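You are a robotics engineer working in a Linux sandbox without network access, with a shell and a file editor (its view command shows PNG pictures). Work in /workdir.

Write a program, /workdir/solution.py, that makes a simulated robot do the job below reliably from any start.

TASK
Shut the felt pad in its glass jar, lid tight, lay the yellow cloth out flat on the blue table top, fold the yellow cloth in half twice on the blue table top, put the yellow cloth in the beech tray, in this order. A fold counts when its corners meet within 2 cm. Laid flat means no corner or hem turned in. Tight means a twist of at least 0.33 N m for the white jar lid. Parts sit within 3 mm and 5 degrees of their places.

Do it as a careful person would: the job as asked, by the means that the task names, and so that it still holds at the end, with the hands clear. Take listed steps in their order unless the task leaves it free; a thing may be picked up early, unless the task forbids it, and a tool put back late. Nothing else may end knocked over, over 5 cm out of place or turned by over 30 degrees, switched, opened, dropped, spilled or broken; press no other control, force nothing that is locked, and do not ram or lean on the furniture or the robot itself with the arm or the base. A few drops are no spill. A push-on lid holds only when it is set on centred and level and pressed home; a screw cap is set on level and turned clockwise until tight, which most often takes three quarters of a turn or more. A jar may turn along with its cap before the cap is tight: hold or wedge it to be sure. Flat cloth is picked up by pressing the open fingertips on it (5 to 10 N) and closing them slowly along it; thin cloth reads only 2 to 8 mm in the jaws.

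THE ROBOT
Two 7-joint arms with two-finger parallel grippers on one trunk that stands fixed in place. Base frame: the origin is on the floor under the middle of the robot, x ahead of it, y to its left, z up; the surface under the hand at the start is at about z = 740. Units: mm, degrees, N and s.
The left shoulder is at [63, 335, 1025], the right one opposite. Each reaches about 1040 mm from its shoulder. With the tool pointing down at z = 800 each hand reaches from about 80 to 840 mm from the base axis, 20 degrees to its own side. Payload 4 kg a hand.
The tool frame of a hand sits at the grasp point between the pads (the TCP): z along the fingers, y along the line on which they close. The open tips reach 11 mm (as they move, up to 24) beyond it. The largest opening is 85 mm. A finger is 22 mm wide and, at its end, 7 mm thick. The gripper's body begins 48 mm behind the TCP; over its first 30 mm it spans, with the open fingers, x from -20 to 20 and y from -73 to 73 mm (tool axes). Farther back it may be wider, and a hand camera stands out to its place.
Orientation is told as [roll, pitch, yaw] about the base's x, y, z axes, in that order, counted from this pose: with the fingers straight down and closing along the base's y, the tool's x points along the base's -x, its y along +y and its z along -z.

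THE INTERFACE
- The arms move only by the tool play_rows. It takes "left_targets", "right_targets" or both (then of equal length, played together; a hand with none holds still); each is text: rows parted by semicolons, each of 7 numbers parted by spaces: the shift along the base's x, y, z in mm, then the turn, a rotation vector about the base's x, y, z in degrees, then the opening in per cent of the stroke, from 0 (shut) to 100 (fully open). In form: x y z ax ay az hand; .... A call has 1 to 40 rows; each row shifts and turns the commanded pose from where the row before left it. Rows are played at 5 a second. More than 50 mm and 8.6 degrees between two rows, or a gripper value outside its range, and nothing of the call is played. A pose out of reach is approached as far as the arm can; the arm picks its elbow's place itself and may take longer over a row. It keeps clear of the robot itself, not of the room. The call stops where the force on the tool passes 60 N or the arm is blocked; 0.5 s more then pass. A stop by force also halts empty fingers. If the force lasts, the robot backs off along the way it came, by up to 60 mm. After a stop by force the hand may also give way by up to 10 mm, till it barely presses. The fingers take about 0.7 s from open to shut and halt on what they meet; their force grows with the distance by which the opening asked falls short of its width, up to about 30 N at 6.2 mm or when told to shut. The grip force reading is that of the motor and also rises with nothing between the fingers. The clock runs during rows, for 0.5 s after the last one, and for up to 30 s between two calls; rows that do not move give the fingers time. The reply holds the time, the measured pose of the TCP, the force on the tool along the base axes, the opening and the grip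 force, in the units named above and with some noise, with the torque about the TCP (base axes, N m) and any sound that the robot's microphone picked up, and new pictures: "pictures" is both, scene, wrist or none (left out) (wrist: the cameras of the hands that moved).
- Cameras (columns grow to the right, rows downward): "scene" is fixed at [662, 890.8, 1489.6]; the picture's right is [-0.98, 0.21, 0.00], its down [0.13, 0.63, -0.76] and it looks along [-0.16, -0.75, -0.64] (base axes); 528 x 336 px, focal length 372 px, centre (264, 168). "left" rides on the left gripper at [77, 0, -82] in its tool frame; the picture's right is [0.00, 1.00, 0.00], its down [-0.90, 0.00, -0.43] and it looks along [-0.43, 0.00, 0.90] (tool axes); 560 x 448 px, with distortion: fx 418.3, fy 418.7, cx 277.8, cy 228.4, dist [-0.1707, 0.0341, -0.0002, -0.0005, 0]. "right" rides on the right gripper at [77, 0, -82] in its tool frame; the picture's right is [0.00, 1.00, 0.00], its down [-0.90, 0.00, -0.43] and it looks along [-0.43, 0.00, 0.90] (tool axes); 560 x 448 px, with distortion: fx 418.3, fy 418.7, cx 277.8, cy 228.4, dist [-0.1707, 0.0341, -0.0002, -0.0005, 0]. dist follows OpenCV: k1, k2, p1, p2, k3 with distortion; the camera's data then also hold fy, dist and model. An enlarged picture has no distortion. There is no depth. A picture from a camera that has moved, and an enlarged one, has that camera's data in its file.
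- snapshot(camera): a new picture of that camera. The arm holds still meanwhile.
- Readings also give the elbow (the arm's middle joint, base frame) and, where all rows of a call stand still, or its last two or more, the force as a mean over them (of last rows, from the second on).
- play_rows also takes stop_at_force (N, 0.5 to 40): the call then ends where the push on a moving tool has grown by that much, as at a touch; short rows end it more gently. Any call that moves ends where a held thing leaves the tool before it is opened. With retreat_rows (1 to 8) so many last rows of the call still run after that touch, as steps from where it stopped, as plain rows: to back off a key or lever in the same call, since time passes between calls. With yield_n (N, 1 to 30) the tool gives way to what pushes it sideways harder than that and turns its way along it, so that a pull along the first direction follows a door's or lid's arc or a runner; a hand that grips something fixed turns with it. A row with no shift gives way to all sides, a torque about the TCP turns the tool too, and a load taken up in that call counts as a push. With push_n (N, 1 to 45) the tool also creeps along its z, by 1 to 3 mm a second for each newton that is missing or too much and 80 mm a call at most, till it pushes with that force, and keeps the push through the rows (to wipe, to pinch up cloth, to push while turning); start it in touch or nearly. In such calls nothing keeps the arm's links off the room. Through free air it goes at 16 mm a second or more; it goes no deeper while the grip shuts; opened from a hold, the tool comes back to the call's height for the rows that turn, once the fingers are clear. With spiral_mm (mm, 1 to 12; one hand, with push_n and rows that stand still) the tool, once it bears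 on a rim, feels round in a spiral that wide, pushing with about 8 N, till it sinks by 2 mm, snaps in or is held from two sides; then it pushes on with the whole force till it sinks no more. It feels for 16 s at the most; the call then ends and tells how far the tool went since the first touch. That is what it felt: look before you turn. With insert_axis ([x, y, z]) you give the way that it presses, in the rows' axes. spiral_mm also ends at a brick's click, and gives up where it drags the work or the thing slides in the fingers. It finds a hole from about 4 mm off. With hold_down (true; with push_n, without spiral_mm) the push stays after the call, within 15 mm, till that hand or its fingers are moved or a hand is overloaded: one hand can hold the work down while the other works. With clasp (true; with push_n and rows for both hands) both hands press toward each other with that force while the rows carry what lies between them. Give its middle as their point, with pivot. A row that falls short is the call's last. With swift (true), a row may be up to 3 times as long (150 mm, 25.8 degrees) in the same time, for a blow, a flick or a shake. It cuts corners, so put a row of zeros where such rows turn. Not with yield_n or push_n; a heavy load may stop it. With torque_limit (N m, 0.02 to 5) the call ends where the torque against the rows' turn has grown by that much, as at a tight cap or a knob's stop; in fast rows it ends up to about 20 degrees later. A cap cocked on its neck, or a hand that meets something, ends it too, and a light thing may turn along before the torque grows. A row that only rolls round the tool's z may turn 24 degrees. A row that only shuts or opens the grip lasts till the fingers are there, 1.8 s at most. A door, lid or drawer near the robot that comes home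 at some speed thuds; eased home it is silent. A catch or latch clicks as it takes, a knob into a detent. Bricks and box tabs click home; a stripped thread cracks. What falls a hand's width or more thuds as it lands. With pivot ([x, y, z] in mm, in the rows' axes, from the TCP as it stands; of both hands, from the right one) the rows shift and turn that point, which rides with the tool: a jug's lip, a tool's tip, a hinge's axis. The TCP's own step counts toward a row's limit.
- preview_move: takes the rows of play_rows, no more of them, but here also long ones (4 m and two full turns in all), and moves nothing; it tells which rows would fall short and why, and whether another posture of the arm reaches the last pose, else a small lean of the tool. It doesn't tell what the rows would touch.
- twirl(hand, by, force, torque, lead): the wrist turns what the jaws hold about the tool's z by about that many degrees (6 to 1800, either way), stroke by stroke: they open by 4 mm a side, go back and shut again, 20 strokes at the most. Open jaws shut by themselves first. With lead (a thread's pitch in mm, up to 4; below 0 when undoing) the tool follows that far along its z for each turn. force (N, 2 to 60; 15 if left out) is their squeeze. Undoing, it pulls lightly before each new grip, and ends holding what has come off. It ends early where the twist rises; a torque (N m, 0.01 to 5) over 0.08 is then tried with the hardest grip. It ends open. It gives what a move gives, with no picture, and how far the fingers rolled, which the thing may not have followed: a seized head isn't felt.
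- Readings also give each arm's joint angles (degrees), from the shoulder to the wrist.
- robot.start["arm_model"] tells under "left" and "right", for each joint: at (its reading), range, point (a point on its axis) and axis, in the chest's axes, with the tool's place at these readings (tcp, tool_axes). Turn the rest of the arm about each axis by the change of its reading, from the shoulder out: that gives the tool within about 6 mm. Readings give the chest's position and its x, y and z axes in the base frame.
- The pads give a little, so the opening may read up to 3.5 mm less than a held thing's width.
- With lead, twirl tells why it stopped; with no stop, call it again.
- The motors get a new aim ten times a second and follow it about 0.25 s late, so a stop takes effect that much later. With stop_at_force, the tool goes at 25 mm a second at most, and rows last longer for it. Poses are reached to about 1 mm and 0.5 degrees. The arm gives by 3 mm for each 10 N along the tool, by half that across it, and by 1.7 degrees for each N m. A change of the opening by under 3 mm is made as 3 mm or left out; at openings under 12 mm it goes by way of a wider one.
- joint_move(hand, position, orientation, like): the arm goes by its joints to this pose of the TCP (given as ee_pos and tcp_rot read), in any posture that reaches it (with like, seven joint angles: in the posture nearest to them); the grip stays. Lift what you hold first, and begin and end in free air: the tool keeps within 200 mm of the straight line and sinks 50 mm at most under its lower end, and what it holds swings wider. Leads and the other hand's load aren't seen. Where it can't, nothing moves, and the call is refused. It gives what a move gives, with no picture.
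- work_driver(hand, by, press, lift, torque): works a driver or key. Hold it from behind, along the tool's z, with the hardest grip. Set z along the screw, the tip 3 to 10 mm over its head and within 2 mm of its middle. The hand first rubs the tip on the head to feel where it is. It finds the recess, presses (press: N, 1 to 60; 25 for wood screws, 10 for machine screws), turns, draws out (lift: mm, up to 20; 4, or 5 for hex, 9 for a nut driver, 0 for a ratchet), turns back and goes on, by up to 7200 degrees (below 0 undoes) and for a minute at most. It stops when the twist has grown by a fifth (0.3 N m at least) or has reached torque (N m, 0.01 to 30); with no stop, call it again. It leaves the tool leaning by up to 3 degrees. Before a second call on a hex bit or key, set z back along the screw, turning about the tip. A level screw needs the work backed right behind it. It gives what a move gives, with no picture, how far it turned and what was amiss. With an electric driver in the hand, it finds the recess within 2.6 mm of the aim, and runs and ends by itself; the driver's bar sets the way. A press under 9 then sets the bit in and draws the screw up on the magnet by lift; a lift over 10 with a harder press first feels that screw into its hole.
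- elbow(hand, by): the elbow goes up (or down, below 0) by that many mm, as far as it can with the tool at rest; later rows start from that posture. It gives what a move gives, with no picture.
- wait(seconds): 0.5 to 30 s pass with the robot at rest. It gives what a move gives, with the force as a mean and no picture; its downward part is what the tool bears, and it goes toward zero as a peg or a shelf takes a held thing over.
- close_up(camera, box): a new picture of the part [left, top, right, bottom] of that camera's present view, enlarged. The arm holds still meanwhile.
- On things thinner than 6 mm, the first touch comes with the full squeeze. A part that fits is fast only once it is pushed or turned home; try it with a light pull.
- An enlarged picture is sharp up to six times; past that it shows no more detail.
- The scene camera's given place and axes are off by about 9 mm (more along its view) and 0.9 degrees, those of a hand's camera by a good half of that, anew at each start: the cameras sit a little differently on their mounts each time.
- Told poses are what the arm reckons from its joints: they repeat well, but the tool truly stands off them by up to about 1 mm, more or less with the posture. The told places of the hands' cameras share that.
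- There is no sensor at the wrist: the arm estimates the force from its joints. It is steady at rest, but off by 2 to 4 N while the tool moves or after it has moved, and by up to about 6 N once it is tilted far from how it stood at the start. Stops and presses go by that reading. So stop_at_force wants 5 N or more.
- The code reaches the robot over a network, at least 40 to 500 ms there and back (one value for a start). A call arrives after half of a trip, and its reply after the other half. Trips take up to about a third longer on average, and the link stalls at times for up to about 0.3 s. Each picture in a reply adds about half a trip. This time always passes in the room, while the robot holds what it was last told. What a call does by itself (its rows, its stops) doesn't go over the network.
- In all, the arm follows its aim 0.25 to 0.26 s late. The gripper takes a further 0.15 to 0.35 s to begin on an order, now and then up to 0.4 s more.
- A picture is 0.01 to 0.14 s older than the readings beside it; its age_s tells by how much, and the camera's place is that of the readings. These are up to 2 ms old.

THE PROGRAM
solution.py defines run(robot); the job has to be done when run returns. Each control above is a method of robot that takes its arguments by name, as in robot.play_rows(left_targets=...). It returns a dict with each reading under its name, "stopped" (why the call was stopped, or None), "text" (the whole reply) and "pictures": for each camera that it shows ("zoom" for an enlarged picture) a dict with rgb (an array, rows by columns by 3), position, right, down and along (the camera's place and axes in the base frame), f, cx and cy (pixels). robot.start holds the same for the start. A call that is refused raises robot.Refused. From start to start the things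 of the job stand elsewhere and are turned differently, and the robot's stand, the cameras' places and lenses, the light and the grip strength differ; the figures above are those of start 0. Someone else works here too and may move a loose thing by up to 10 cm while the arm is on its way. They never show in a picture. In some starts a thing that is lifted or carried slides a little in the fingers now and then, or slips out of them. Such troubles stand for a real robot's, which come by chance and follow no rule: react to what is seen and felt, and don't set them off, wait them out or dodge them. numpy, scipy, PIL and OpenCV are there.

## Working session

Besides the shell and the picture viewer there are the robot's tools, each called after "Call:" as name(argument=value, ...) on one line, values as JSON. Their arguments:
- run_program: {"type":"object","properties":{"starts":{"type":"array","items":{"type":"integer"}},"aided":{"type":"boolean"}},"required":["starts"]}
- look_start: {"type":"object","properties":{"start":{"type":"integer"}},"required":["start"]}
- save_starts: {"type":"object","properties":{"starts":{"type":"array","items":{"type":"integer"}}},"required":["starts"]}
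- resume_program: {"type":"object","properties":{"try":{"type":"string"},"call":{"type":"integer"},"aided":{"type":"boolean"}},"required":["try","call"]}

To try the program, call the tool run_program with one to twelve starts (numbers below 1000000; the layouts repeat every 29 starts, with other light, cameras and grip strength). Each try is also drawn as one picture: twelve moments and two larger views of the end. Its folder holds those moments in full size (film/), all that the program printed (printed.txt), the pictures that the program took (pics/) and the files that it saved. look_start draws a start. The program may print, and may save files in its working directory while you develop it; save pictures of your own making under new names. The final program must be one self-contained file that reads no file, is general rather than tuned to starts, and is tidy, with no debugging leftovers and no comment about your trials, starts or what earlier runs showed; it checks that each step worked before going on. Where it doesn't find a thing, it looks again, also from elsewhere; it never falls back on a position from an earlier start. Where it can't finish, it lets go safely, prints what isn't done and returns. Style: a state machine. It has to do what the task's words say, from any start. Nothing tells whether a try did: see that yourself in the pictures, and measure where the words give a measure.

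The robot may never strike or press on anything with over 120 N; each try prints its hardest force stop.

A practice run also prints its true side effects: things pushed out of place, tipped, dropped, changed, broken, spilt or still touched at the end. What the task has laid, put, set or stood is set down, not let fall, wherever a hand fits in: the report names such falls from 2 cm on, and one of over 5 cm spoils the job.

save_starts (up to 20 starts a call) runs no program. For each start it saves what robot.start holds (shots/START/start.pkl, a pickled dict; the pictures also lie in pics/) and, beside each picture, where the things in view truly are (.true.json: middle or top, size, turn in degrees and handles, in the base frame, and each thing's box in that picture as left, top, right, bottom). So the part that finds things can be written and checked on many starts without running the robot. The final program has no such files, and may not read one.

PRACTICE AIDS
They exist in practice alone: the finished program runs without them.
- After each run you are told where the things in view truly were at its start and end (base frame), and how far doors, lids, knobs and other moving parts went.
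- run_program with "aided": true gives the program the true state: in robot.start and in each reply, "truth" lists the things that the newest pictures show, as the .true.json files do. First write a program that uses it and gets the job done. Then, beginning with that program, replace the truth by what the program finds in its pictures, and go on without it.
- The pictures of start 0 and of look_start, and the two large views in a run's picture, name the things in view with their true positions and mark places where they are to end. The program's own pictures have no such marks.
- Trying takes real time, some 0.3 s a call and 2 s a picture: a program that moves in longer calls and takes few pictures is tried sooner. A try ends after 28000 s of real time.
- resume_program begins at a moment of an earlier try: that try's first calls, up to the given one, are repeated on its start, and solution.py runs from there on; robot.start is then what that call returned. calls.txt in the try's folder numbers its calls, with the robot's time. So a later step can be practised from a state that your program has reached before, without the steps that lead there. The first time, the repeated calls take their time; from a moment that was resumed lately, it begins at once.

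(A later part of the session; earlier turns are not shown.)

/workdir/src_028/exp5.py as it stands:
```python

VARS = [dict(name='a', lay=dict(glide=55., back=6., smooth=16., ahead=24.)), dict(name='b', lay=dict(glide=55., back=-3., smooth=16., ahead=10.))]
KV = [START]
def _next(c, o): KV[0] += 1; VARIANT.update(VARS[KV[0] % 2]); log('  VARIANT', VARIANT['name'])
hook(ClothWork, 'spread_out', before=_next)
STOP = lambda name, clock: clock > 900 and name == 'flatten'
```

```bash
cd /workdir && cat src/g_cloth.py
```

```text
# ---------------------------------------------------------------- the cloth

TENT, HOVER = 50.0, 11.0
PEEKAT = lambda cloth, tag: None
VARIANT = dict(taut=True, lay=dict(glide=55.0, back=6.0, smooth=14.0, ahead=6.0))


def is_flat(outline):
    """Whether the outline is that of the whole cloth, with no corner or hem turned in."""
    corners = outline.corners()
    rim = [xy for k in range(4) for xy in np.linspace(corners[k - 1], corners[k], 9)]
    return bool(outline.whole and outline.share > 0.99 and np.abs(sides_of(corners) - np.tile(CLOTH, 2) - 1.5).max() < 10.0
                and min(outline.depth(xy) for xy in rim) > -7.0)


def fold_miss(outline, long, short):
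    """Roughly by how much the corners of a folded cloth miss each other, told by how much larger its outline is than
    `long` by `short`, where `short` is the halved side."""
    sides = sides_of(outline.corners())
    return min(max(np.hypot(2.0 * max(0.0, sides[k + 1] - short), max(0.0, sides[[k, k - 2]].max() - long)),
                   np.hypot(2.0 * max(0.0, sides[k - 1] - short), 0.0), long - sides[[k, k - 2]].min(),
                   short - sides[[k + 1, k - 1]].min()) for k in (0, 1))


def edge_corner(outline, index, sense, chord):
    along = unit(outline.way(index, sense) + chord)
    return Corner(outline.points[index], along, sense * left_of(along))


def tip_corner(outline, index):
    inward = turned(outline.way(index, 1), outline.angle(index) / 2)
    return Corner(outline.points[index], turned(inward, 45.0), turned(inward, -45.0), 45.0)


def spreading_choices(outline, table, trail):
    """Pairs of places to take a crumpled cloth by, with their worth and whether the cloth is slack between them.
    Best are the two ends of a whole edge, next a square corner and a point far along its edge, last any two tips.
    What trailed in the last lay hung free, so its corners are true ones, and single."""
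    points, count = outline.points, len(outline.points)
    tips = [i for i in outline.tips() if table.margin(points[i]) > 0.0]
    square = {i: np.exp(-((outline.angle(i) - 90.0) / 22.0) ** 2) for i in tips}
    fresh = {i: np.clip(1.0 - ((points[i] - points) @ trail).max() / 220.0, 0.0, 1.0) if trail is not None else 0.0 for i in tips}
    for i, j in itertools.permutations(tips, 2):
        chord, arc = points[j] - points[i], outline.stretch(i, 1, 0.0, 2.0 * ((j - i) % count))
        bow = np.abs((arc - points[i]) @ left_of(unit(chord))).max()
        if CLOTH[1] - 55.0 < norm(chord) < CLOTH[0] + 14.0 and bow < 45.0:
            worth = 2.4 + square[i] + square[j] + 0.7 * (fresh[i] + fresh[j]) - np.abs(CLOTH - 5.0 - norm(chord)).min() / 60.0 - bow / 50.0
            yield worth, [edge_corner(outline, i, 1, unit(chord)), edge_corner(outline, j, -1, -unit(chord))], False
    for i, sense in itertools.product(tips, (1, -1)):
        end = (i + sense * int(outline.straight(i, sense) / 2)) % count
        length = norm(points[end] - points[i])
        flap = np.radians(np.clip(2.0 * outline.angle(end) - 180.0, 1.0, 90.0))
        length = min(length, CLOTH[1]) - 15.0 - max(0.0, min((CLOTH.mean() - length) * np.cos(flap), HEM / np.tan(flap)))
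        if length > 150.0 and outline.share < 0.8:
            far = (i + sense * int(length / 2)) % count
            chord = unit(points[far] - points[i])
            yield (square[i] * (0.8 + 1.5 * length / CLOTH[0] + fresh[i]),
                   [edge_corner(outline, i, sense, chord), edge_corner(outline, far, -sense, -chord)], False)
    for i, j in itertools.combinations(tips, 2):
        apart = norm(points[i] - points[j])
        if 175.0 < apart < 400.0:
            worth = 0.3 + 0.3 * (square[i] + square[j]) + 0.4 * (square[i] * fresh[i] + square[j] * fresh[j])
            yield worth, [tip_corner(outline, i), tip_corner(outline, j)], True


class ClothWork:
    """Pinches the cloth up, lets it hang, and lays it down again: flat, folded, or in the tray."""

    def __init__(self, cell):
        self.cell, self.arms = cell, cell.arms
        self.chance = np.random.default_rng(1)
        self.trail = None
        self.shares = []
        self.size = self.crease = None
        self.expected = None

    def zone(self):
        """The free part of the top, between the jar at its left end and the tray."""
        cell, top = self.cell, self.cell.top
        left = max([-top.half[0] + 30.0] + [top.local(xy)[0] + 68.0 for disc, xy in cell.places.items() if disc is SHUT_JAR])
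        right = top.local(cell.tray.corners)[:, 0].min() - 12.0
        left = min(left, right - 425.0)
        return Patch(top.point((left + right) / 2, 0.0), top.u, np.array([(right - left) / 2, top.half[1] - 18.0]))

    def look(self, level=TOP + 2.0):
        cell = self.cell
        near = next(xy for xy in (self.expected, cell.outline and cell.outline.middle, self.zone().centre) if xy is not None)
        self.expected = None
        return cell.look_at_cloth(near, level)

    def rehearse(self, route):
        """Whether the robot itself finds that the hands can go from rest along this route, and back."""
        cell, top = self.cell, self.cell.top
        cell.retire()
        return self.arms.can_play({side: top.way(side, self.arms.pose(side), first.raised(70.0), PINCH)
                                   + [Step(poses[side]) for poses in route] + top.way(side, route[-1][side], top.rest(side))[:2]
                                   for side, first in route[0].items()})

    def pick(self, plans):
        """The first of the plans that passes its rehearsal, or None."""
        return next((plan for plan in itertools.islice(plans, 8)
                     if self.rehearse([plan.carry.holds, *plan.lift, *plan.run])), None)

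    def plan(self, outline, corners, lay):
        return self.pick(plans_to_lay(self.cell.table(), self.zone(), outline, corners, lay))

    def press(self, holds):
        """Presses the open fingertips down on the cloth."""
        arms = self.arms
        free = {side: arms.force(side)[2] for side in holds}
        for rows in (9, 4, 4):
            arms.play({side: [Step(rows=rows)] for side in holds}, push_n=8.0, insert_axis=DOWN)
            if all(arms.force(side)[2] > min(6.5, free[side] + 5.5) for side in holds):
                break

    def pinch(self, holds):
        """Presses the open fingertips on the cloth and closes them along it. That gets only the upper one of two loose
        layers, so a hand at such an edge waits till the other has raised both into a tent, and then shuts on that."""
        arms = self.arms
        if not self.cell.travel({side: hold.raised(70.0) for side, hold in holds.items()}, PINCH):
            raise Trouble("the hands can't get to the cloth")
        arms.go({side: [Step(hold.raised(12.0), speed=150.0)] for side, hold in holds.items()}, tolerance=12.0)
        pressing = {side: hold for side, hold in holds.items() if not hold.loose}
        self.press(pressing)
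        arms.play({side: [Step(hold.gathered(arms.pose(side), 14.0), 14.0, rows=6, ramp=True), Step(gap=0.0, rows=6)]
                   for side, hold in pressing.items()}, push_n=8.0, insert_axis=DOWN)
        arms.play({side: [Step(arms.pose(side).raised(5.0)), Step(rows=3)] for side in pressing})
        PEEKAT(self, 'pinched')
        for side in holds.keys() - pressing.keys():
            other = OTHER[side]
            arms.play({other: [Step(arms.pose(other).raised(TENT), speed=60.0), Step(rows=2)],
                       side: [Step(holds[side].raised(HOVER), 60.0)]})
            PEEKAT(self, 'tent')
            arms.play({side: [Step(gap=20.0, rows=2, ramp=True), Step(gap=0.0, rows=4)]})
            PEEKAT(self, 'shut')
        if not self.holds_all(holds):
            self.release({side: -hold.closing for side, hold in holds.items()})
            raise Trouble("the fingers caught no cloth")

    def holds_all(self, holds):
        return all(self.arms.gap(side) > 1.2 for side in holds)

    def follow(self, route, speed, pictures="none"):
        """Goes along a route with the cloth; a hand that loses it on the way goes on all the same."""
        ways = {side: [Step(poses[side], speed=speed) for poses in route] for side in route[0]}
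        if pictures != "none":
            ways = {side: way + [Step(rows=3)] for side, way in ways.items()}
        for _ in range(3):
            stopped = self.arms.play(ways, pictures=pictures)
            if not stopped:
                return
            if "left the tool" not in stopped:
                break
            side = next(iter(ways))
            gaps = [norm(step.pose.p - self.arms.pose(side).p) for step in ways[side] if step.pose]
            ways = {side: way[int(np.argmin(gaps)):] for side, way in ways.items()}
        raise Trouble(stopped)

    def release(self, outward, opening=PINCH, strokes=()):
        """Opens the fingers on the top with the inner one still, so that the outer one strokes the hem out."""
        arms = self.arms
        arms.play({side: [Step(rows=4)] for side in outward}, push_n=4.0, insert_axis=DOWN)
        shrunk = tip_length(0.0) - tip_length(opening)
        arms.play({side: [Step(arms.pose(side).shifted(at(way * opening / 2, 0.0) + shrunk * arms.pose(side).axes[:, 2]),
                               opening, rows=6, ramp=True), Step(rows=2)] for side, way in outward.items()},
                  push_n=4.0, insert_axis=DOWN)
        for stroke in strokes:
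            arms.play({side: [Step(arms.pose(side).shifted(at(shift, 0.0)), speed=30.0), Step(rows=1)] for side, shift in stroke.items()},
                      push_n=6.0, insert_axis=DOWN)
        arms.play({side: [Step(arms.pose(side).raised(70.0), speed=150.0)] for side in outward})

    def stretch(self, plan):
        """Moves the hands apart till the cloth is taut between them; returns the way down for that span."""
        carry, lay, arms = plan.carry, plan.lay, self.arms
        height = TOP + lay.tail + 70.0
        wide = replace(carry, spread=lay.span / carry.span)
        out = np.diff([carry.points(plan.hub)["left"], wide.points(plan.hub)["left"]], axis=0)[0]
        leans = wide.poses(wide.points(plan.hub), height)
        self.follow([{side: leans[side].shifted(at(out * k, 0.0)) for side, k in zip(SIDES, (-1, 1))}], 200.0)
        arms.play({side: [Step(leans[side], speed=20.0)] for side in SIDES}, stop_at_force=5.0)
        tips = [arms.pose(side).p + arms.pose(side).axes @ carry.holds[side].tip for side in SIDES]
        carry.spread = (norm(tips[0] - tips[1]) - 4.0) / carry.span
        runs = (carry.run(replace(plan.lane, start=plan.lane.start + shift, edge=plan.lane.edge + shift), lay)
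                for shift in np.outer([0.0, 1.0, -1.0], unit(out) * (lay.span - carry.span * carry.spread) / 2))
        run = next(filter(None, runs), None)
        if run is None:
            raise Trouble("the cloth can't be laid at this span")
        return run

    def lay_down(self, plan):
        """Takes the cloth up and lays it out along the plan's lane."""
        carry, lane = plan.carry, plan.lane
        self.pinch(carry.holds)
        self.follow(plan.lift, 220.0)
        run = self.stretch(plan) if plan.lay.span > carry.span > 0.0 else plan.run
        self.follow(run[:1], 180.0)
        self.arms.call("wait", seconds=0.8)
        self.follow(run[1:-1], 160.0)
        self.follow(run[-1:], 60.0)
        middle = np.mean([pose.p[:2] for pose in run[-1].values()], axis=0)
        across = left_of(lane.way)
        strokes = [{side: lane.way * plan.lay.ahead + across * np.sign(across @ (pose.p[:2] - middle)) * plan.lay.smooth
                    for side, pose in run[-1].items()}] if plan.lay.smooth else []
        self.release({side: -turned(hold.closing, carry.turn) if hold.gather else lane.way for side, hold in carry.holds.items()},
                     PINCH, strokes)
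        self.trail, self.expected = lane.way, lane.edge + lane.way * plan.lay.length / 2

    def spread_out(self, outline):
        """One round of opening the cloth up. After rounds that gained nothing, it is shaken up by one tip."""
        table, zone, plans = self.cell.table(), self.zone(), []
        self.shares.append(outline.share)
        stuck = len(self.shares) > 3 and max(self.shares[-3:]) < min(self.shares[-4] + 0.04, 0.8)
        choices = [(worth + self.chance.uniform(0.0, 0.3), corners, slack)
                   for worth, corners, slack in spreading_choices(outline, table, self.trail)]
        for worth, corners, slack in sorted([] if stuck else choices, key=lambda choice: -choice[0])[:14]:
            if plans and (len(plans) > 2 or worth < max(plan[0] for plan in plans)):
                break
            apart = norm(corners[0].point - corners[1].point)
            whole = apart > CLOTH[1] - 28.0 and not slack
            length = CLOTH.sum() - min(CLOTH, key=lambda side: abs(side - apart)) if whole else CLOTH[0]
            for span in (370.0, 290.0) if slack else (378.0, 0.0) if whole and VARIANT["taut"] else (0.0,):
                lay = Lay(zone, length, min(max(apart, span) + 70.0 * (not whole), 390.0), span=span, fussy=0.3 if slack else 1.0,
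                          **(VARIANT["lay"] if whole else {}))
                plan = self.plan(outline, corners, lay)
                if plan:
                    plans.append((worth - plan.cost / 130.0, plan))
                    break
        if not plans:
            self.shares.clear()
            return self.drag(outline, self.chance.permutation(outline.tips()))
        self.lay_down(max(plans, key=lambda plan: plan[0])[1])

    def drag(self, outline, tips):
        """Lifts the cloth with one hand by the first of these tips that can be had, and lays it along the front."""
        table, zone = self.cell.table(), self.zone()
        front = Patch(zone.point(0.0, -50.0), zone.u, zone.half - [0.0, 50.0])
        for index in tips:
            corners = [tip_corner(outline, index)]
            plan = table.margin(corners[0].point) > -25.0 and self.plan(outline, corners, Lay(front, CLOTH[0], 200.0, fussy=0.2))
            if plan:
                return self.lay_down(plan)
        raise Trouble("no part of the cloth can be pinched")

    def shove(self, outline):
        """Takes the tip of the heap that lies nearest to the small things over to the heap's far side."""
        cell = self.cell
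        things = np.array(list(cell.places.values()))
        zone = self.zone()
        back = Patch(zone.point(zone.half[0] - 120.0, 60.0), zone.u, np.array([120.0, zone.half[1] - 60.0]))
        for index in sorted(outline.tips(), key=lambda i: cdist(outline.points[i:i + 1], things).min()):
            corners = [tip_corner(outline, index)]
            plan = self.plan(outline, corners, Lay(back, 200.0, 150.0, fussy=0.2))
            if plan:
                return self.lay_down(plan)
        raise Trouble("the cloth can't be got out of the way")

    def fold(self, outline, sides, crease, bias):
        """Lifts the cloth by both ends of its middle line, so that the halves hang evenly, and lays it down so.
        The lower half takes the longer way round the fingers, so it is given `bias` more. Tells whether there was a way."""
        plans = [plans_to_fold(self.cell.table(), self.zone(), self.cell.tray, outline, k, crease) for k in sides]
        plan = self.pick(heapq.merge(*plans, key=lambda plan: plan.cost))
        if plan is None:
            return False
        upper = at(turned(-plan.lane.way, -plan.carry.turn), 0.0)
        plan.carry.holds = {side: hold.shifted(upper * bias) for side, hold in plan.carry.holds.items()}
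        self.lay_down(plan)
        self.size, self.crease, self.trail = (plan.lay.width, plan.lay.length), plan.lane.way, None
        return True

    def stow(self, outline):
        """Takes the folded cloth by its last crease and draws it over a rim into the tray. Tells whether there was a way."""
        for holds, route, way in routes_to_stow(self.cell.table(), self.cell.tray, outline, self.crease)[:6]:
            if self.rehearse([holds, *route]):
                self.pinch(holds)
                self.follow(route[:-7], 130.0)
                self.follow(route[-7:-4], 130.0)
                self.follow(route[-4:-1], 130.0)
                self.follow(route[-1:], 60.0)
                self.release(dict.fromkeys(holds, way), 34.0)
                self.expected = self.cell.tray.centre
                return True
        return False
```

```bash
cd /workdir && cat src/h_job.py src/dev.py src/exp5.py tools/fake.py tools/sum.py
```

```text
# ---------------------------------------------------------------- the job

class Job:
    """The state machine. Each state does one step, checks it, and names the next state."""

    TRIES = {"begin": 3, "search": 8, "calibrate": 4, "stand_jar": 8, "free_things": 4, "pad": 8, "lid": 8, "tighten": 5,
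             "park": 4, "flatten": 30, "second_fold": 8, "stow": 6, "check": 8}

    def __init__(self, robot):
        self.cell = Cell(robot)
        self.cloth = ClothWork(self.cell)
        self.jar = None
        self.calibrated = []
        self.tries = dict.fromkeys(self.TRIES, 0)
        self.to_do = ["the pad is not in the jar", "the lid is not tight", "the cloth has not lain flat",
                      "the cloth is not folded twice", "the cloth is not in the tray"]

    def run(self, state="begin"):
        while state and self.tries[state] < self.TRIES[state]:
            self.tries[state] += 1
            try:
                state = getattr(self, state)()
            except Trouble as trouble:
                print(f"{state}: {trouble}")
                self.make_safe()
                state = self.after_trouble(state)
        self.make_safe()
        print("Not done: " + "; ".join(self.to_do) if self.to_do else "The job is done.")

    def make_safe(self):
        try:
            self.cell.let_go()
        except Trouble as trouble:
            print(f"letting go: {trouble}")

    def after_trouble(self, state):
        if state in ("calibrate", "stand_jar", "free_things", "pad", "lid", "tighten", "park"):
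            return "search"
        return state

    def done(self, text):
        if text in self.to_do:
            self.to_do.remove(text)

    def begin(self):
        self.cell.find_top()
        for side in sorted(SIDES, key=lambda side: -abs(self.cell.top.rest(side).heading)):
            self.cell.arms.swing(side, self.cell.top.rest(side))
        self.cell.find_top()
        return "search"

    def search(self):
        cell = self.cell
        shut = SHUT_JAR in cell.places
        if not cell.search((SHUT_JAR,) if shut else (JAR, PAD, LID)):
            raise Trouble("not all the things show")
        self.jar = self.jar or JarWork(cell)
        if shut:
            return "tighten" if "the lid is not tight" in self.to_do else "park"
        return "calibrate" if not self.calibrated else "stand_jar"

    def calibrate(self):
        side = OTHER[self.jar.hand] if self.calibrated else self.jar.hand
        self.cell.calibrate(side, known=bool(self.calibrated))
        self.calibrated.append(side)
        return "pad" if len(self.calibrated) == 2 else "stand_jar"

    def stand_jar(self):
        if not self.jar.stand_jar(JAR):
            return "free_things"
        return "pad" if len(self.calibrated) == 2 else "calibrate"

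    def free_things(self):
        outline = self.cloth.look()
        self.cloth.shove(outline)
        return "search"

    def pad(self):
        if not self.jar.pad_is_in():
            if not self.jar.fetch(PAD):
                return "free_things"
            self.jar.put_pad_in()
            return "pad"
        self.done("the pad is not in the jar")
        del self.cell.places[PAD]
        return "lid"

    def lid(self):
        if not self.jar.fetch(LID):
            return "free_things"
        self.jar.screw_lid_on()
        return "tighten"

    def tighten(self):
        if not self.jar.stand_jar(SHUT_JAR):
            return "free_things"
        if not self.jar.tighten(0.6 if self.tries["tighten"] < 3 else 0.48):
            return "tighten"
        self.done("the lid is not tight")
        return "park"

    def park(self):
        return "flatten" if self.jar.park() else "free_things"

    def flatten(self):
        outline = self.cloth.look()
        if is_flat(outline) and self.cell.top.margin(outline.points) > 0.0:
            self.done("the cloth has not lain flat")
            if self.cloth.fold(outline, (0, 1), None, bias=1.2):
                return "second_fold"
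        self.cloth.spread_out(outline)
        return "flatten"

    def second_fold(self):
        outline = self.cloth.look(TOP + 4.0)
        if fold_miss(outline, *self.cloth.size) > 40.0 or not self.cloth.fold(outline, (0,), self.cloth.crease, bias=4.0):
            return "flatten"
        return "stow"

    def stow(self):
        self.cell.look_at_tray()
        outline = self.cloth.look(TOP + 7.0)
        if fold_miss(outline, *self.cloth.size) > 40.0:
            return "flatten"
        return "check" if self.cloth.stow(outline) else "flatten"

    def check(self):
        outline = self.cloth.look(TRAY_FLOOR + 7.0)
        if self.cell.tray.margin(outline.points) < 2.0 or fold_miss(outline, *self.cloth.size) > 40.0:
            return "flatten"
        self.done("the cloth is not folded twice")
        self.done("the cloth is not in the tray")
        return None


def run(robot):
    Job(robot).run()


# ================================================================ dev only
import os, time, json, pickle, sys, traceback
LOG = open('log.txt', 'w')
START = int(os.path.basename(os.getcwd()).split('start')[-1]) if 'start' in os.path.basename(os.getcwd()) else -1
np.set_printoptions(precision=1, suppress=True, linewidth=200)
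def log(*a): print(*a, file=LOG, flush=True)
class Enough(BaseException): pass
class Spy:
    def __init__(s, robot):
        s._r = robot; s.start = robot.start; s.Refused = robot.Refused; s.n = 0; s.truth = {}; s.t0 = time.time(); s.clock = 0
        s._see(robot.start)
    def _see(s, r):
        for x in r.get('truth') or []: s.truth[x['name']] = x
    def __getattr__(s, name):
        def f(**k):
            s.n += 1
            who = '<'.join([fr.name for fr in traceback.extract_stack()[::-1] if fr.name not in ('f', 'w', 'call', 'play', 'go', 'can_play', '<genexpr>', '<listcomp>', '<dictcomp>')][:2])
            opt = {a: b for a, b in k.items() if not a.endswith('_targets') and (a, b) != ('pictures', 'none') and a != 'insert_axis'}
            try: r = getattr(s._r, name)(**k)
            except s.Refused as e:
                log(f'[{s.n}] {name} {who} {opt} REFUSED {e}'); s.n -= 1; raise
            if name == 'preview_move':
                if 'fall short' in r['text']: log(f'[{s.n}] PREVIEW {who}', r['text'].replace('\n', ' | ').replace('hand would fall short', '').replace('; another posture of the arm reaches the last pose', '')[:230])
                return r
            s._see(r); s.clock = r.get('clock') or s.clock
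            hands = [h for h in SIDES if h + '_targets' in k or k.get('hand') == h]
            n = max([k[h + '_targets'].count(';') + 1 for h in SIDES if h + '_targets' in k], default=0)
            o = f"[{s.n}] {r.get('clock')}s {name if name != 'play_rows' else str(n) + 'r'} {who} {opt if opt and name != 'joint_move' else ''}"
            if 'left_ee_pos' in r:
                for h in hands:
                    P = read_pose(r, h)
                    o += f" |{h[0]} {P.p} h{P.heading:.0f} l{P.lean.round().astype(int)} F{np.array(r[h+'_contact_force'])} Mz{r[h+'_moment'][2]} gap {r[h+'_finger_gap']}/{r[h+'_grasp_force']:.0f}"
            extra = [l for l in r['text'].split('\n') if l.strip() and not l.startswith(('left_', 'right_', 'clock', 'chest', 'taken')) and 'joints allow' not in l]
            if extra and name not in ('snapshot', 'close_up'): o += '\n      ! ' + ' | '.join(extra)[:260]
            log(o)
            return r
        return f
SPY = None; REC = []; JOB = None
LIMIT = float(os.environ.get('LIMIT', 0)) or None
def tcloth():
    c = SPY.truth.get('yellow cloth')
    if not c: return None
    q = np.array(c['own_corners']); d = cdist(q, q)
    return f"open {c['lies_open']} top {c['top_z']} q {q.astype(int).tolist()} sides {[int(d[i, (i + 1) % 4]) for i in range(4)]} diag {int(d[0, 2])},{int(d[1, 3])}"
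def tthing(n):
    t = SPY.truth.get(n)
    return t and f"{n[-3:]} {t['centre']} yaw {t['yaw']} tilt {t['tilt']}"
NAMES = {'jar': 'glass jar', 'pad': 'felt pad', 'lid': 'white jar lid', 'shut jar': 'white jar lid'}
def hook(owner, name, after=None, before=None):
    f = owner[name] if isinstance(owner, dict) else getattr(owner, name)
    def w(*a, **k):
        if before: before(*a, **k)
        r = f(*a, **k)
        if after: after(r, *a, **k)
        return r
    if isinstance(owner, dict): owner[name] = w
    else: setattr(owner, name, w)
def rec(kind, **k):
    REC.append(dict(kind=kind, n=SPY.n, clock=SPY.clock, truth=dict(SPY.truth), **k)); pickle.dump(REC, open('rec.pkl', 'wb'))
def err(disc, xy):
    t = SPY.truth.get(NAMES[disc.name]); return t and (xy - np.array(t['centre'][:2]))
LAST = {}
def _view(r, cell, cam): LAST['view'] = dict(picture=r.picture, mount=cell.mounts[cam].copy(), cast=np.array(cell.casts[cam]), cam=cam)
def _look(o, cloth, *a):
    c = o.corners(); T = cloth.cell.top
    log(f'  LOOK share {o.share:.3f} whole {o.whole} flat {is_flat(o)} sides {sides_of(c).round()} miss {cloth.size and round(fold_miss(o, *cloth.size))} TRUE', tcloth())
    px = View(LAST['view']['picture'], LAST['view']['mount']).pixels(np.column_stack([o.points, np.full(len(o.points), TOP)]))
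    box = np.clip([*px.min(0) - 25, *px.max(0) + 25], 0, [560, 448, 560, 448]).astype(int).tolist()
    zoom = SPY.close_up(camera=LAST['view']['cam'], box=box)['pictures']['zoom']
    rec('look', zoom=zoom, points=o.points, view=LAST['view'], top=(T.centre, T.u, T.half), trail=cloth.trail, size=cloth.size, crease=cloth.crease, tray=(cloth.cell.tray.centre, cloth.cell.tray.u))
def _pinch(cloth, p):
    T = cloth.cell.top; fold = not next(iter(p.carry.holds.values())).gather
    log('  PLAN', f"fold {fold} span {p.carry.span:.0f}->{p.lay.span} cost {p.cost:.0f} turn {p.carry.turn:.0f} way {wrap(bearing(p.lane.way)-bearing(T.u)):.0f} edge {T.local(p.lane.edge).astype(int)}",
        ' '.join(f"{s[0]}{T.local(h.point).astype(int)} cl{wrap(bearing(h.closing)-bearing(T.u)):.0f} tilt{norm(h.lean):.0f}" for s, h in p.carry.holds.items()))
    rec('plan', holds={s: (h.point, h.closing) for s, h in p.carry.holds.items()}, edge=p.lane.edge, way=p.lane.way, fold=fold, span=p.lay.span, lay=(p.lay.glide, p.lay.back, p.lay.smooth), variant=VARIANT.get('name'), cost=p.cost, turn=p.carry.turn)
BASE = 0
def plain(x):
    import dataclasses
    if isinstance(x, Disc): return ('Disc', x.name)
    if dataclasses.is_dataclass(x): return ('DC', type(x).__name__, {f.name: plain(getattr(x, f.name)) for f in dataclasses.fields(x)})
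    if isinstance(x, dict): return {plain(k): plain(v) for k, v in x.items()}
    return x
def fancy(x):
    if isinstance(x, tuple) and len(x) and isinstance(x[0], str) and x[0] == 'Disc': return {d.name: d for d in SHOWN}[x[1]]
    if isinstance(x, tuple) and len(x) and isinstance(x[0], str) and x[0] == 'DC': return globals()[x[1]](**fancy(x[2]))
    if isinstance(x, dict): return {fancy(k): fancy(v) for k, v in x.items()}
    return x
STATES = {}
def save_state(job, name):
    import copy
    own = lambda o, skip: {k: v for k, v in vars(o).items() if k not in skip}
    STATES[SPY.n + BASE] = copy.deepcopy(plain(dict(state=name, cell=own(job.cell, ('arms',)), asked=job.cell.arms.asked, hand=job.jar and job.jar.hand,
                         cloth=own(job.cloth, ('cell', 'arms')), job=own(job, ('cell', 'cloth', 'jar')))))
    pickle.dump(STATES, open('states.pkl', 'wb'))
def load_state(robot, run, n):
    global BASE
    BASE = n; S = fancy(pickle.load(open(f'/workdir/runs/{run}/states.pkl', 'rb'))[n]); job = Job(robot)
    vars(job.cell).update(S['cell']); vars(job.cloth).update(S['cloth']); vars(job).update(S['job']); job.cell.arms.asked = S['asked']
    job.tries = dict.fromkeys(Job.TRIES, 0)
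    if S['hand']: job.jar = JarWork(job.cell); job.jar.hand = S['hand']
    return job, S['state']
def _state(name):
    def before(job):
        log(f'STATE {name} n={SPY.n + BASE} t={SPY.clock} real={time.time() - SPY.t0:.0f}')
        save_state(job, name)
        if STOP(name, SPY.clock): raise Enough()
    return before
STOP = lambda name, clock: clock > 660
for _n in Job.TRIES:
    if hasattr(Job, _n): hook(Job, _n, before=_state(_n))
hook(Cell, 'view', _view)
hook(Cell, 'search', lambda r, c, discs: log('  SEARCH', r, 'top', c.top.centre, f'{bearing(c.top.u):.1f}', c.top.half, 'tray', c.tray and (c.tray.centre, round(bearing(c.tray.u))), (SPY.truth.get('beech tray') or {}).get('centre'), (SPY.truth.get('beech tray') or {}).get('yaw'), {d.name: err(d, xy) for d, xy in c.places.items()}))
hook(globals(), 'find_disc', lambda r, v, d, t, near=None, within=130., least=1.: within < 30 and log(f'  DISC {d.name} within {within} score {r[1]:.2f} err', err(d, r[0])))
hook(Cell, 'spot', lambda r, c, d, *a: log(f'  SPOT {d.name} gone {r:.1f} err', err(d, c.places[d]), *[tthing(n) for n in ('glass jar', 'white jar lid') if d is SHUT_JAR]))
hook(Cell, 'calibrate', lambda r, c, side, known: log('  CAL', side, c.mounts[side][:3], np.array2string(c.mounts[side][3:], precision=2), 'err', err(JAR, c.places[JAR])))
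hook(ClothWork, 'look', _look)
hook(ClothWork, 'lay_down', before=_pinch)
hook(globals(), 'routes_to_stow', lambda r, T, tray, o, cr: log('  STOW', len(r), r and (list(r[0][0]), len(r[0][1]), 'turn', round(wrap(bearing(r[0][2]) - bearing(cr))), 'off', round((bearing(r[0][2]) - bearing(tray.u) + 45) % 90 - 45))))
hook(ClothWork, 'stretch', lambda r, c, p: log(f'  STRETCH {p.carry.span:.0f} -> {p.carry.span * p.carry.spread:.0f}'))
def _follow(r, c, route, speed, pictures='none'):
    if PEEK and (c.size or not c.arms.asked): SPY.snapshot(camera='scene'); log('     now', tcloth())
PEEK = False
hook(ClothWork, 'follow', _follow)
_print = print
def print(*a, **k):
    _print(*a, **k)
    if 'file' not in k: _print('PRINT', *a, file=LOG, flush=True)
_run = run
def main(robot): _run(robot)
def run(robot):
    global SPY
    SPY = Spy(robot)
    try: main(SPY)
    except Enough: log('ENOUGH')
    except Exception: log(traceback.format_exc()); print('EXC')
    log('END', SPY.clock, f'real {time.time() - SPY.t0:.0f}')

STOP = lambda name, clock: clock > 900 and name == 'flatten'
_check = Job.check
def _again(job):
    nxt = _check(job); log('  VERDICT', nxt)
    job.tries = dict.fromkeys(Job.TRIES, 0)
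    return nxt or ('flatten' if SPY.clock < 700 else None)
Job.check = _again
# a purely kinematic stand-in for the robot, for smoke tests of the planner on recorded outlines
import os,sys,pickle,time,glob,re
os.chdir('/tmp'); src=open('/workdir/solution.py').read(); exec(src.split('# ================================================================ dev only')[0])
exec(src[src.index('def plain(x)'):src.index('STATES = {}')])
np.set_printoptions(precision=1,suppress=True,linewidth=200)
class Fake:
    Refused=KeyError
    def __init__(s): s.P={}; s.g={h:85. for h in SIDES}; s.n=0; s.pv=0; s.start={}
    def reply(s):
        r=dict(stopped=None,text='',pictures={})
        for h in SIDES:
            p,A=s.P[h]; r[h+'_ee_pos']=p; r[h+'_tcp_rot']=Rotation.from_matrix(A@np.diag([-1.,1,-1])).as_euler('xyz',degrees=True)
            r[h+'_finger_gap']=max(s.g[h],2.5); r[h+'_contact_force']=[0,0,8.]; r[h+'_joint angles']=postures(h,[Pose.of(p,A)])[1][0]
        return r
    def play_rows(s,**k):
        s.n+=1
        for h in SIDES:
            for row in k.get(h+'_targets','').split(';'):
                if row.strip():
                    x=np.array(row.split(),float); assert norm(x[:3])<50.01 and norm(x[3:6])<8.6,x
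                    s.P[h]=(s.P[h][0]+x[:3],Rotation.from_rotvec(x[3:6],degrees=True).as_matrix()@s.P[h][1]); s.g[h]=x[6]*.85
        return s.reply()
    def preview_move(s,**k):
        s.pv+=1
        for t in k.values():
            x=np.array([r.split() for r in t.split(';')],float); s.most=np.maximum(getattr(s,'most',0),[len(x),np.linalg.norm(x[:,:3],axis=1).sum(),np.linalg.norm(x[:,3:6],axis=1).sum()])
        return dict(text='every row is in reach',stopped=None)
    def wait(s,**k): return s.reply()
def cases(runs):
    for d in sorted(sum([glob.glob(f'/workdir/runs/{a}*' if 'start' not in a else f'/workdir/runs/{a}') for a in runs],[])):
        if not os.path.exists(d+'/rec.pkl'): continue
        S=pickle.load(open(d+'/states.pkl','rb'))
        for r in pickle.load(open(d+'/rec.pkl','rb')):
            if r['kind']!='look': continue
            st=fancy(S[max(n for n in S if n<=r['n'])]); R=Fake(); job=Job(R)
            vars(job.cell).update(st['cell']); vars(job.cloth).update(st['cloth']); vars(job).update(st['job'])
            R.P={h:(job.cell.top.rest(h).p,job.cell.top.rest(h).axes) for h in SIDES}; job.cell.arms.reply=R.reply()
            O=Outline(r['points']); job.cell.outline=O
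            yield d.split('/')[-1],r,st['state'],job,O,R
if __name__=='__main__':
    for name,r,state,job,O,R in cases(sys.argv[1:]):
        t=time.time(); P=[]; f=job.cloth.lay_down; job.cloth.lay_down=lambda p:(P.append(p),f(p)); job.cloth.look=lambda *a:O; job.cell.look_at_tray=lambda:0
        try: nxt=getattr(job,state)()
        except Trouble as e: nxt='TROUBLE '+str(e)
        print(name,r['n'],state,f'{O.share:.2f}','->',nxt,[f'{p.carry.span:.0f}/{p.lay.span:.0f} c{p.cost:.0f} w{wrap(bearing(p.lane.way)-bearing(job.cell.top.u)):.0f}' for p in P],f'{time.time()-t:.1f}s',getattr(R,'most',None))
import sys,glob,re,pickle,numpy as np
from scipy.spatial.distance import pdist
# compact story of the cloth part of each run
for d in sorted(sum([glob.glob(f'/workdir/runs/{a}*' if 'start' not in a else f'/workdir/runs/{a}') for a in sys.argv[1:]],[]),key=lambda d:int(d.split('start')[1])):
    out=[]; state=''
    for l in open(d+'/log.txt'):
        if l.startswith('STATE'):
            s=l.split()[1]
            if s!=state and s not in('begin','calibrate','stand_jar'): out.append(f"<{s[:6]} {float(l.split()[3][2:]):.0f}>")
            state=s
        elif 'LOOK' in l:
            m=re.search(r'share ([\d.]+).*flat (\w+).*miss (\S+)',l); t=re.search(r'q (\[\[.*\]\])',l)
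            o=f"{float(m[1]):.2f}"+('F' if m[2]=='True' else '')
            if t and state!='flatten':
                q=np.array(eval(t[1]),float); D=np.sort(pdist(q[:,:2]))
                o+=f"(est {m[3]} true {D[0]:.0f},{D[1]:.0f})" if state=='second_fold' else f"(est {m[3]} true max {D[-1]:.0f})"
            out.append(o)
        elif 'PLAN' in l:
            m=re.search(r'fold (\w+) span (\d+)->([\d.]+) cost (\d+) turn (\S+) way (\S+)',l)
            out.append(f"[{'FOLD ' if m[1]=='True' else ''}{m[2]}{'S' if float(m[3]) else ''} t{m[5]} w{m[6]}]")
        elif 'VARIANT' in l: out.append('{'+l.split()[1]+'}')
        elif 'STRETCH' in l: out.append('>'+l.split()[-1])
        elif 'PREVIEW' in l: out[-1:]=[out[-1]+'x'] if out else []
        elif 'PULL' in l: out.append('PULL' if 'True' in l else 'nopull')
        elif l.startswith('PRINT'): out.append('!'+l[6:].strip()[:60]+'!')
        elif 'left the tool' in l and out[-1]!='LOST': out.append('LOST')
        elif l.startswith('Traceback'): out.append('EXC')
    print(d.split('/')[-1][:3],d.split('start')[1],' '.join(out))
```

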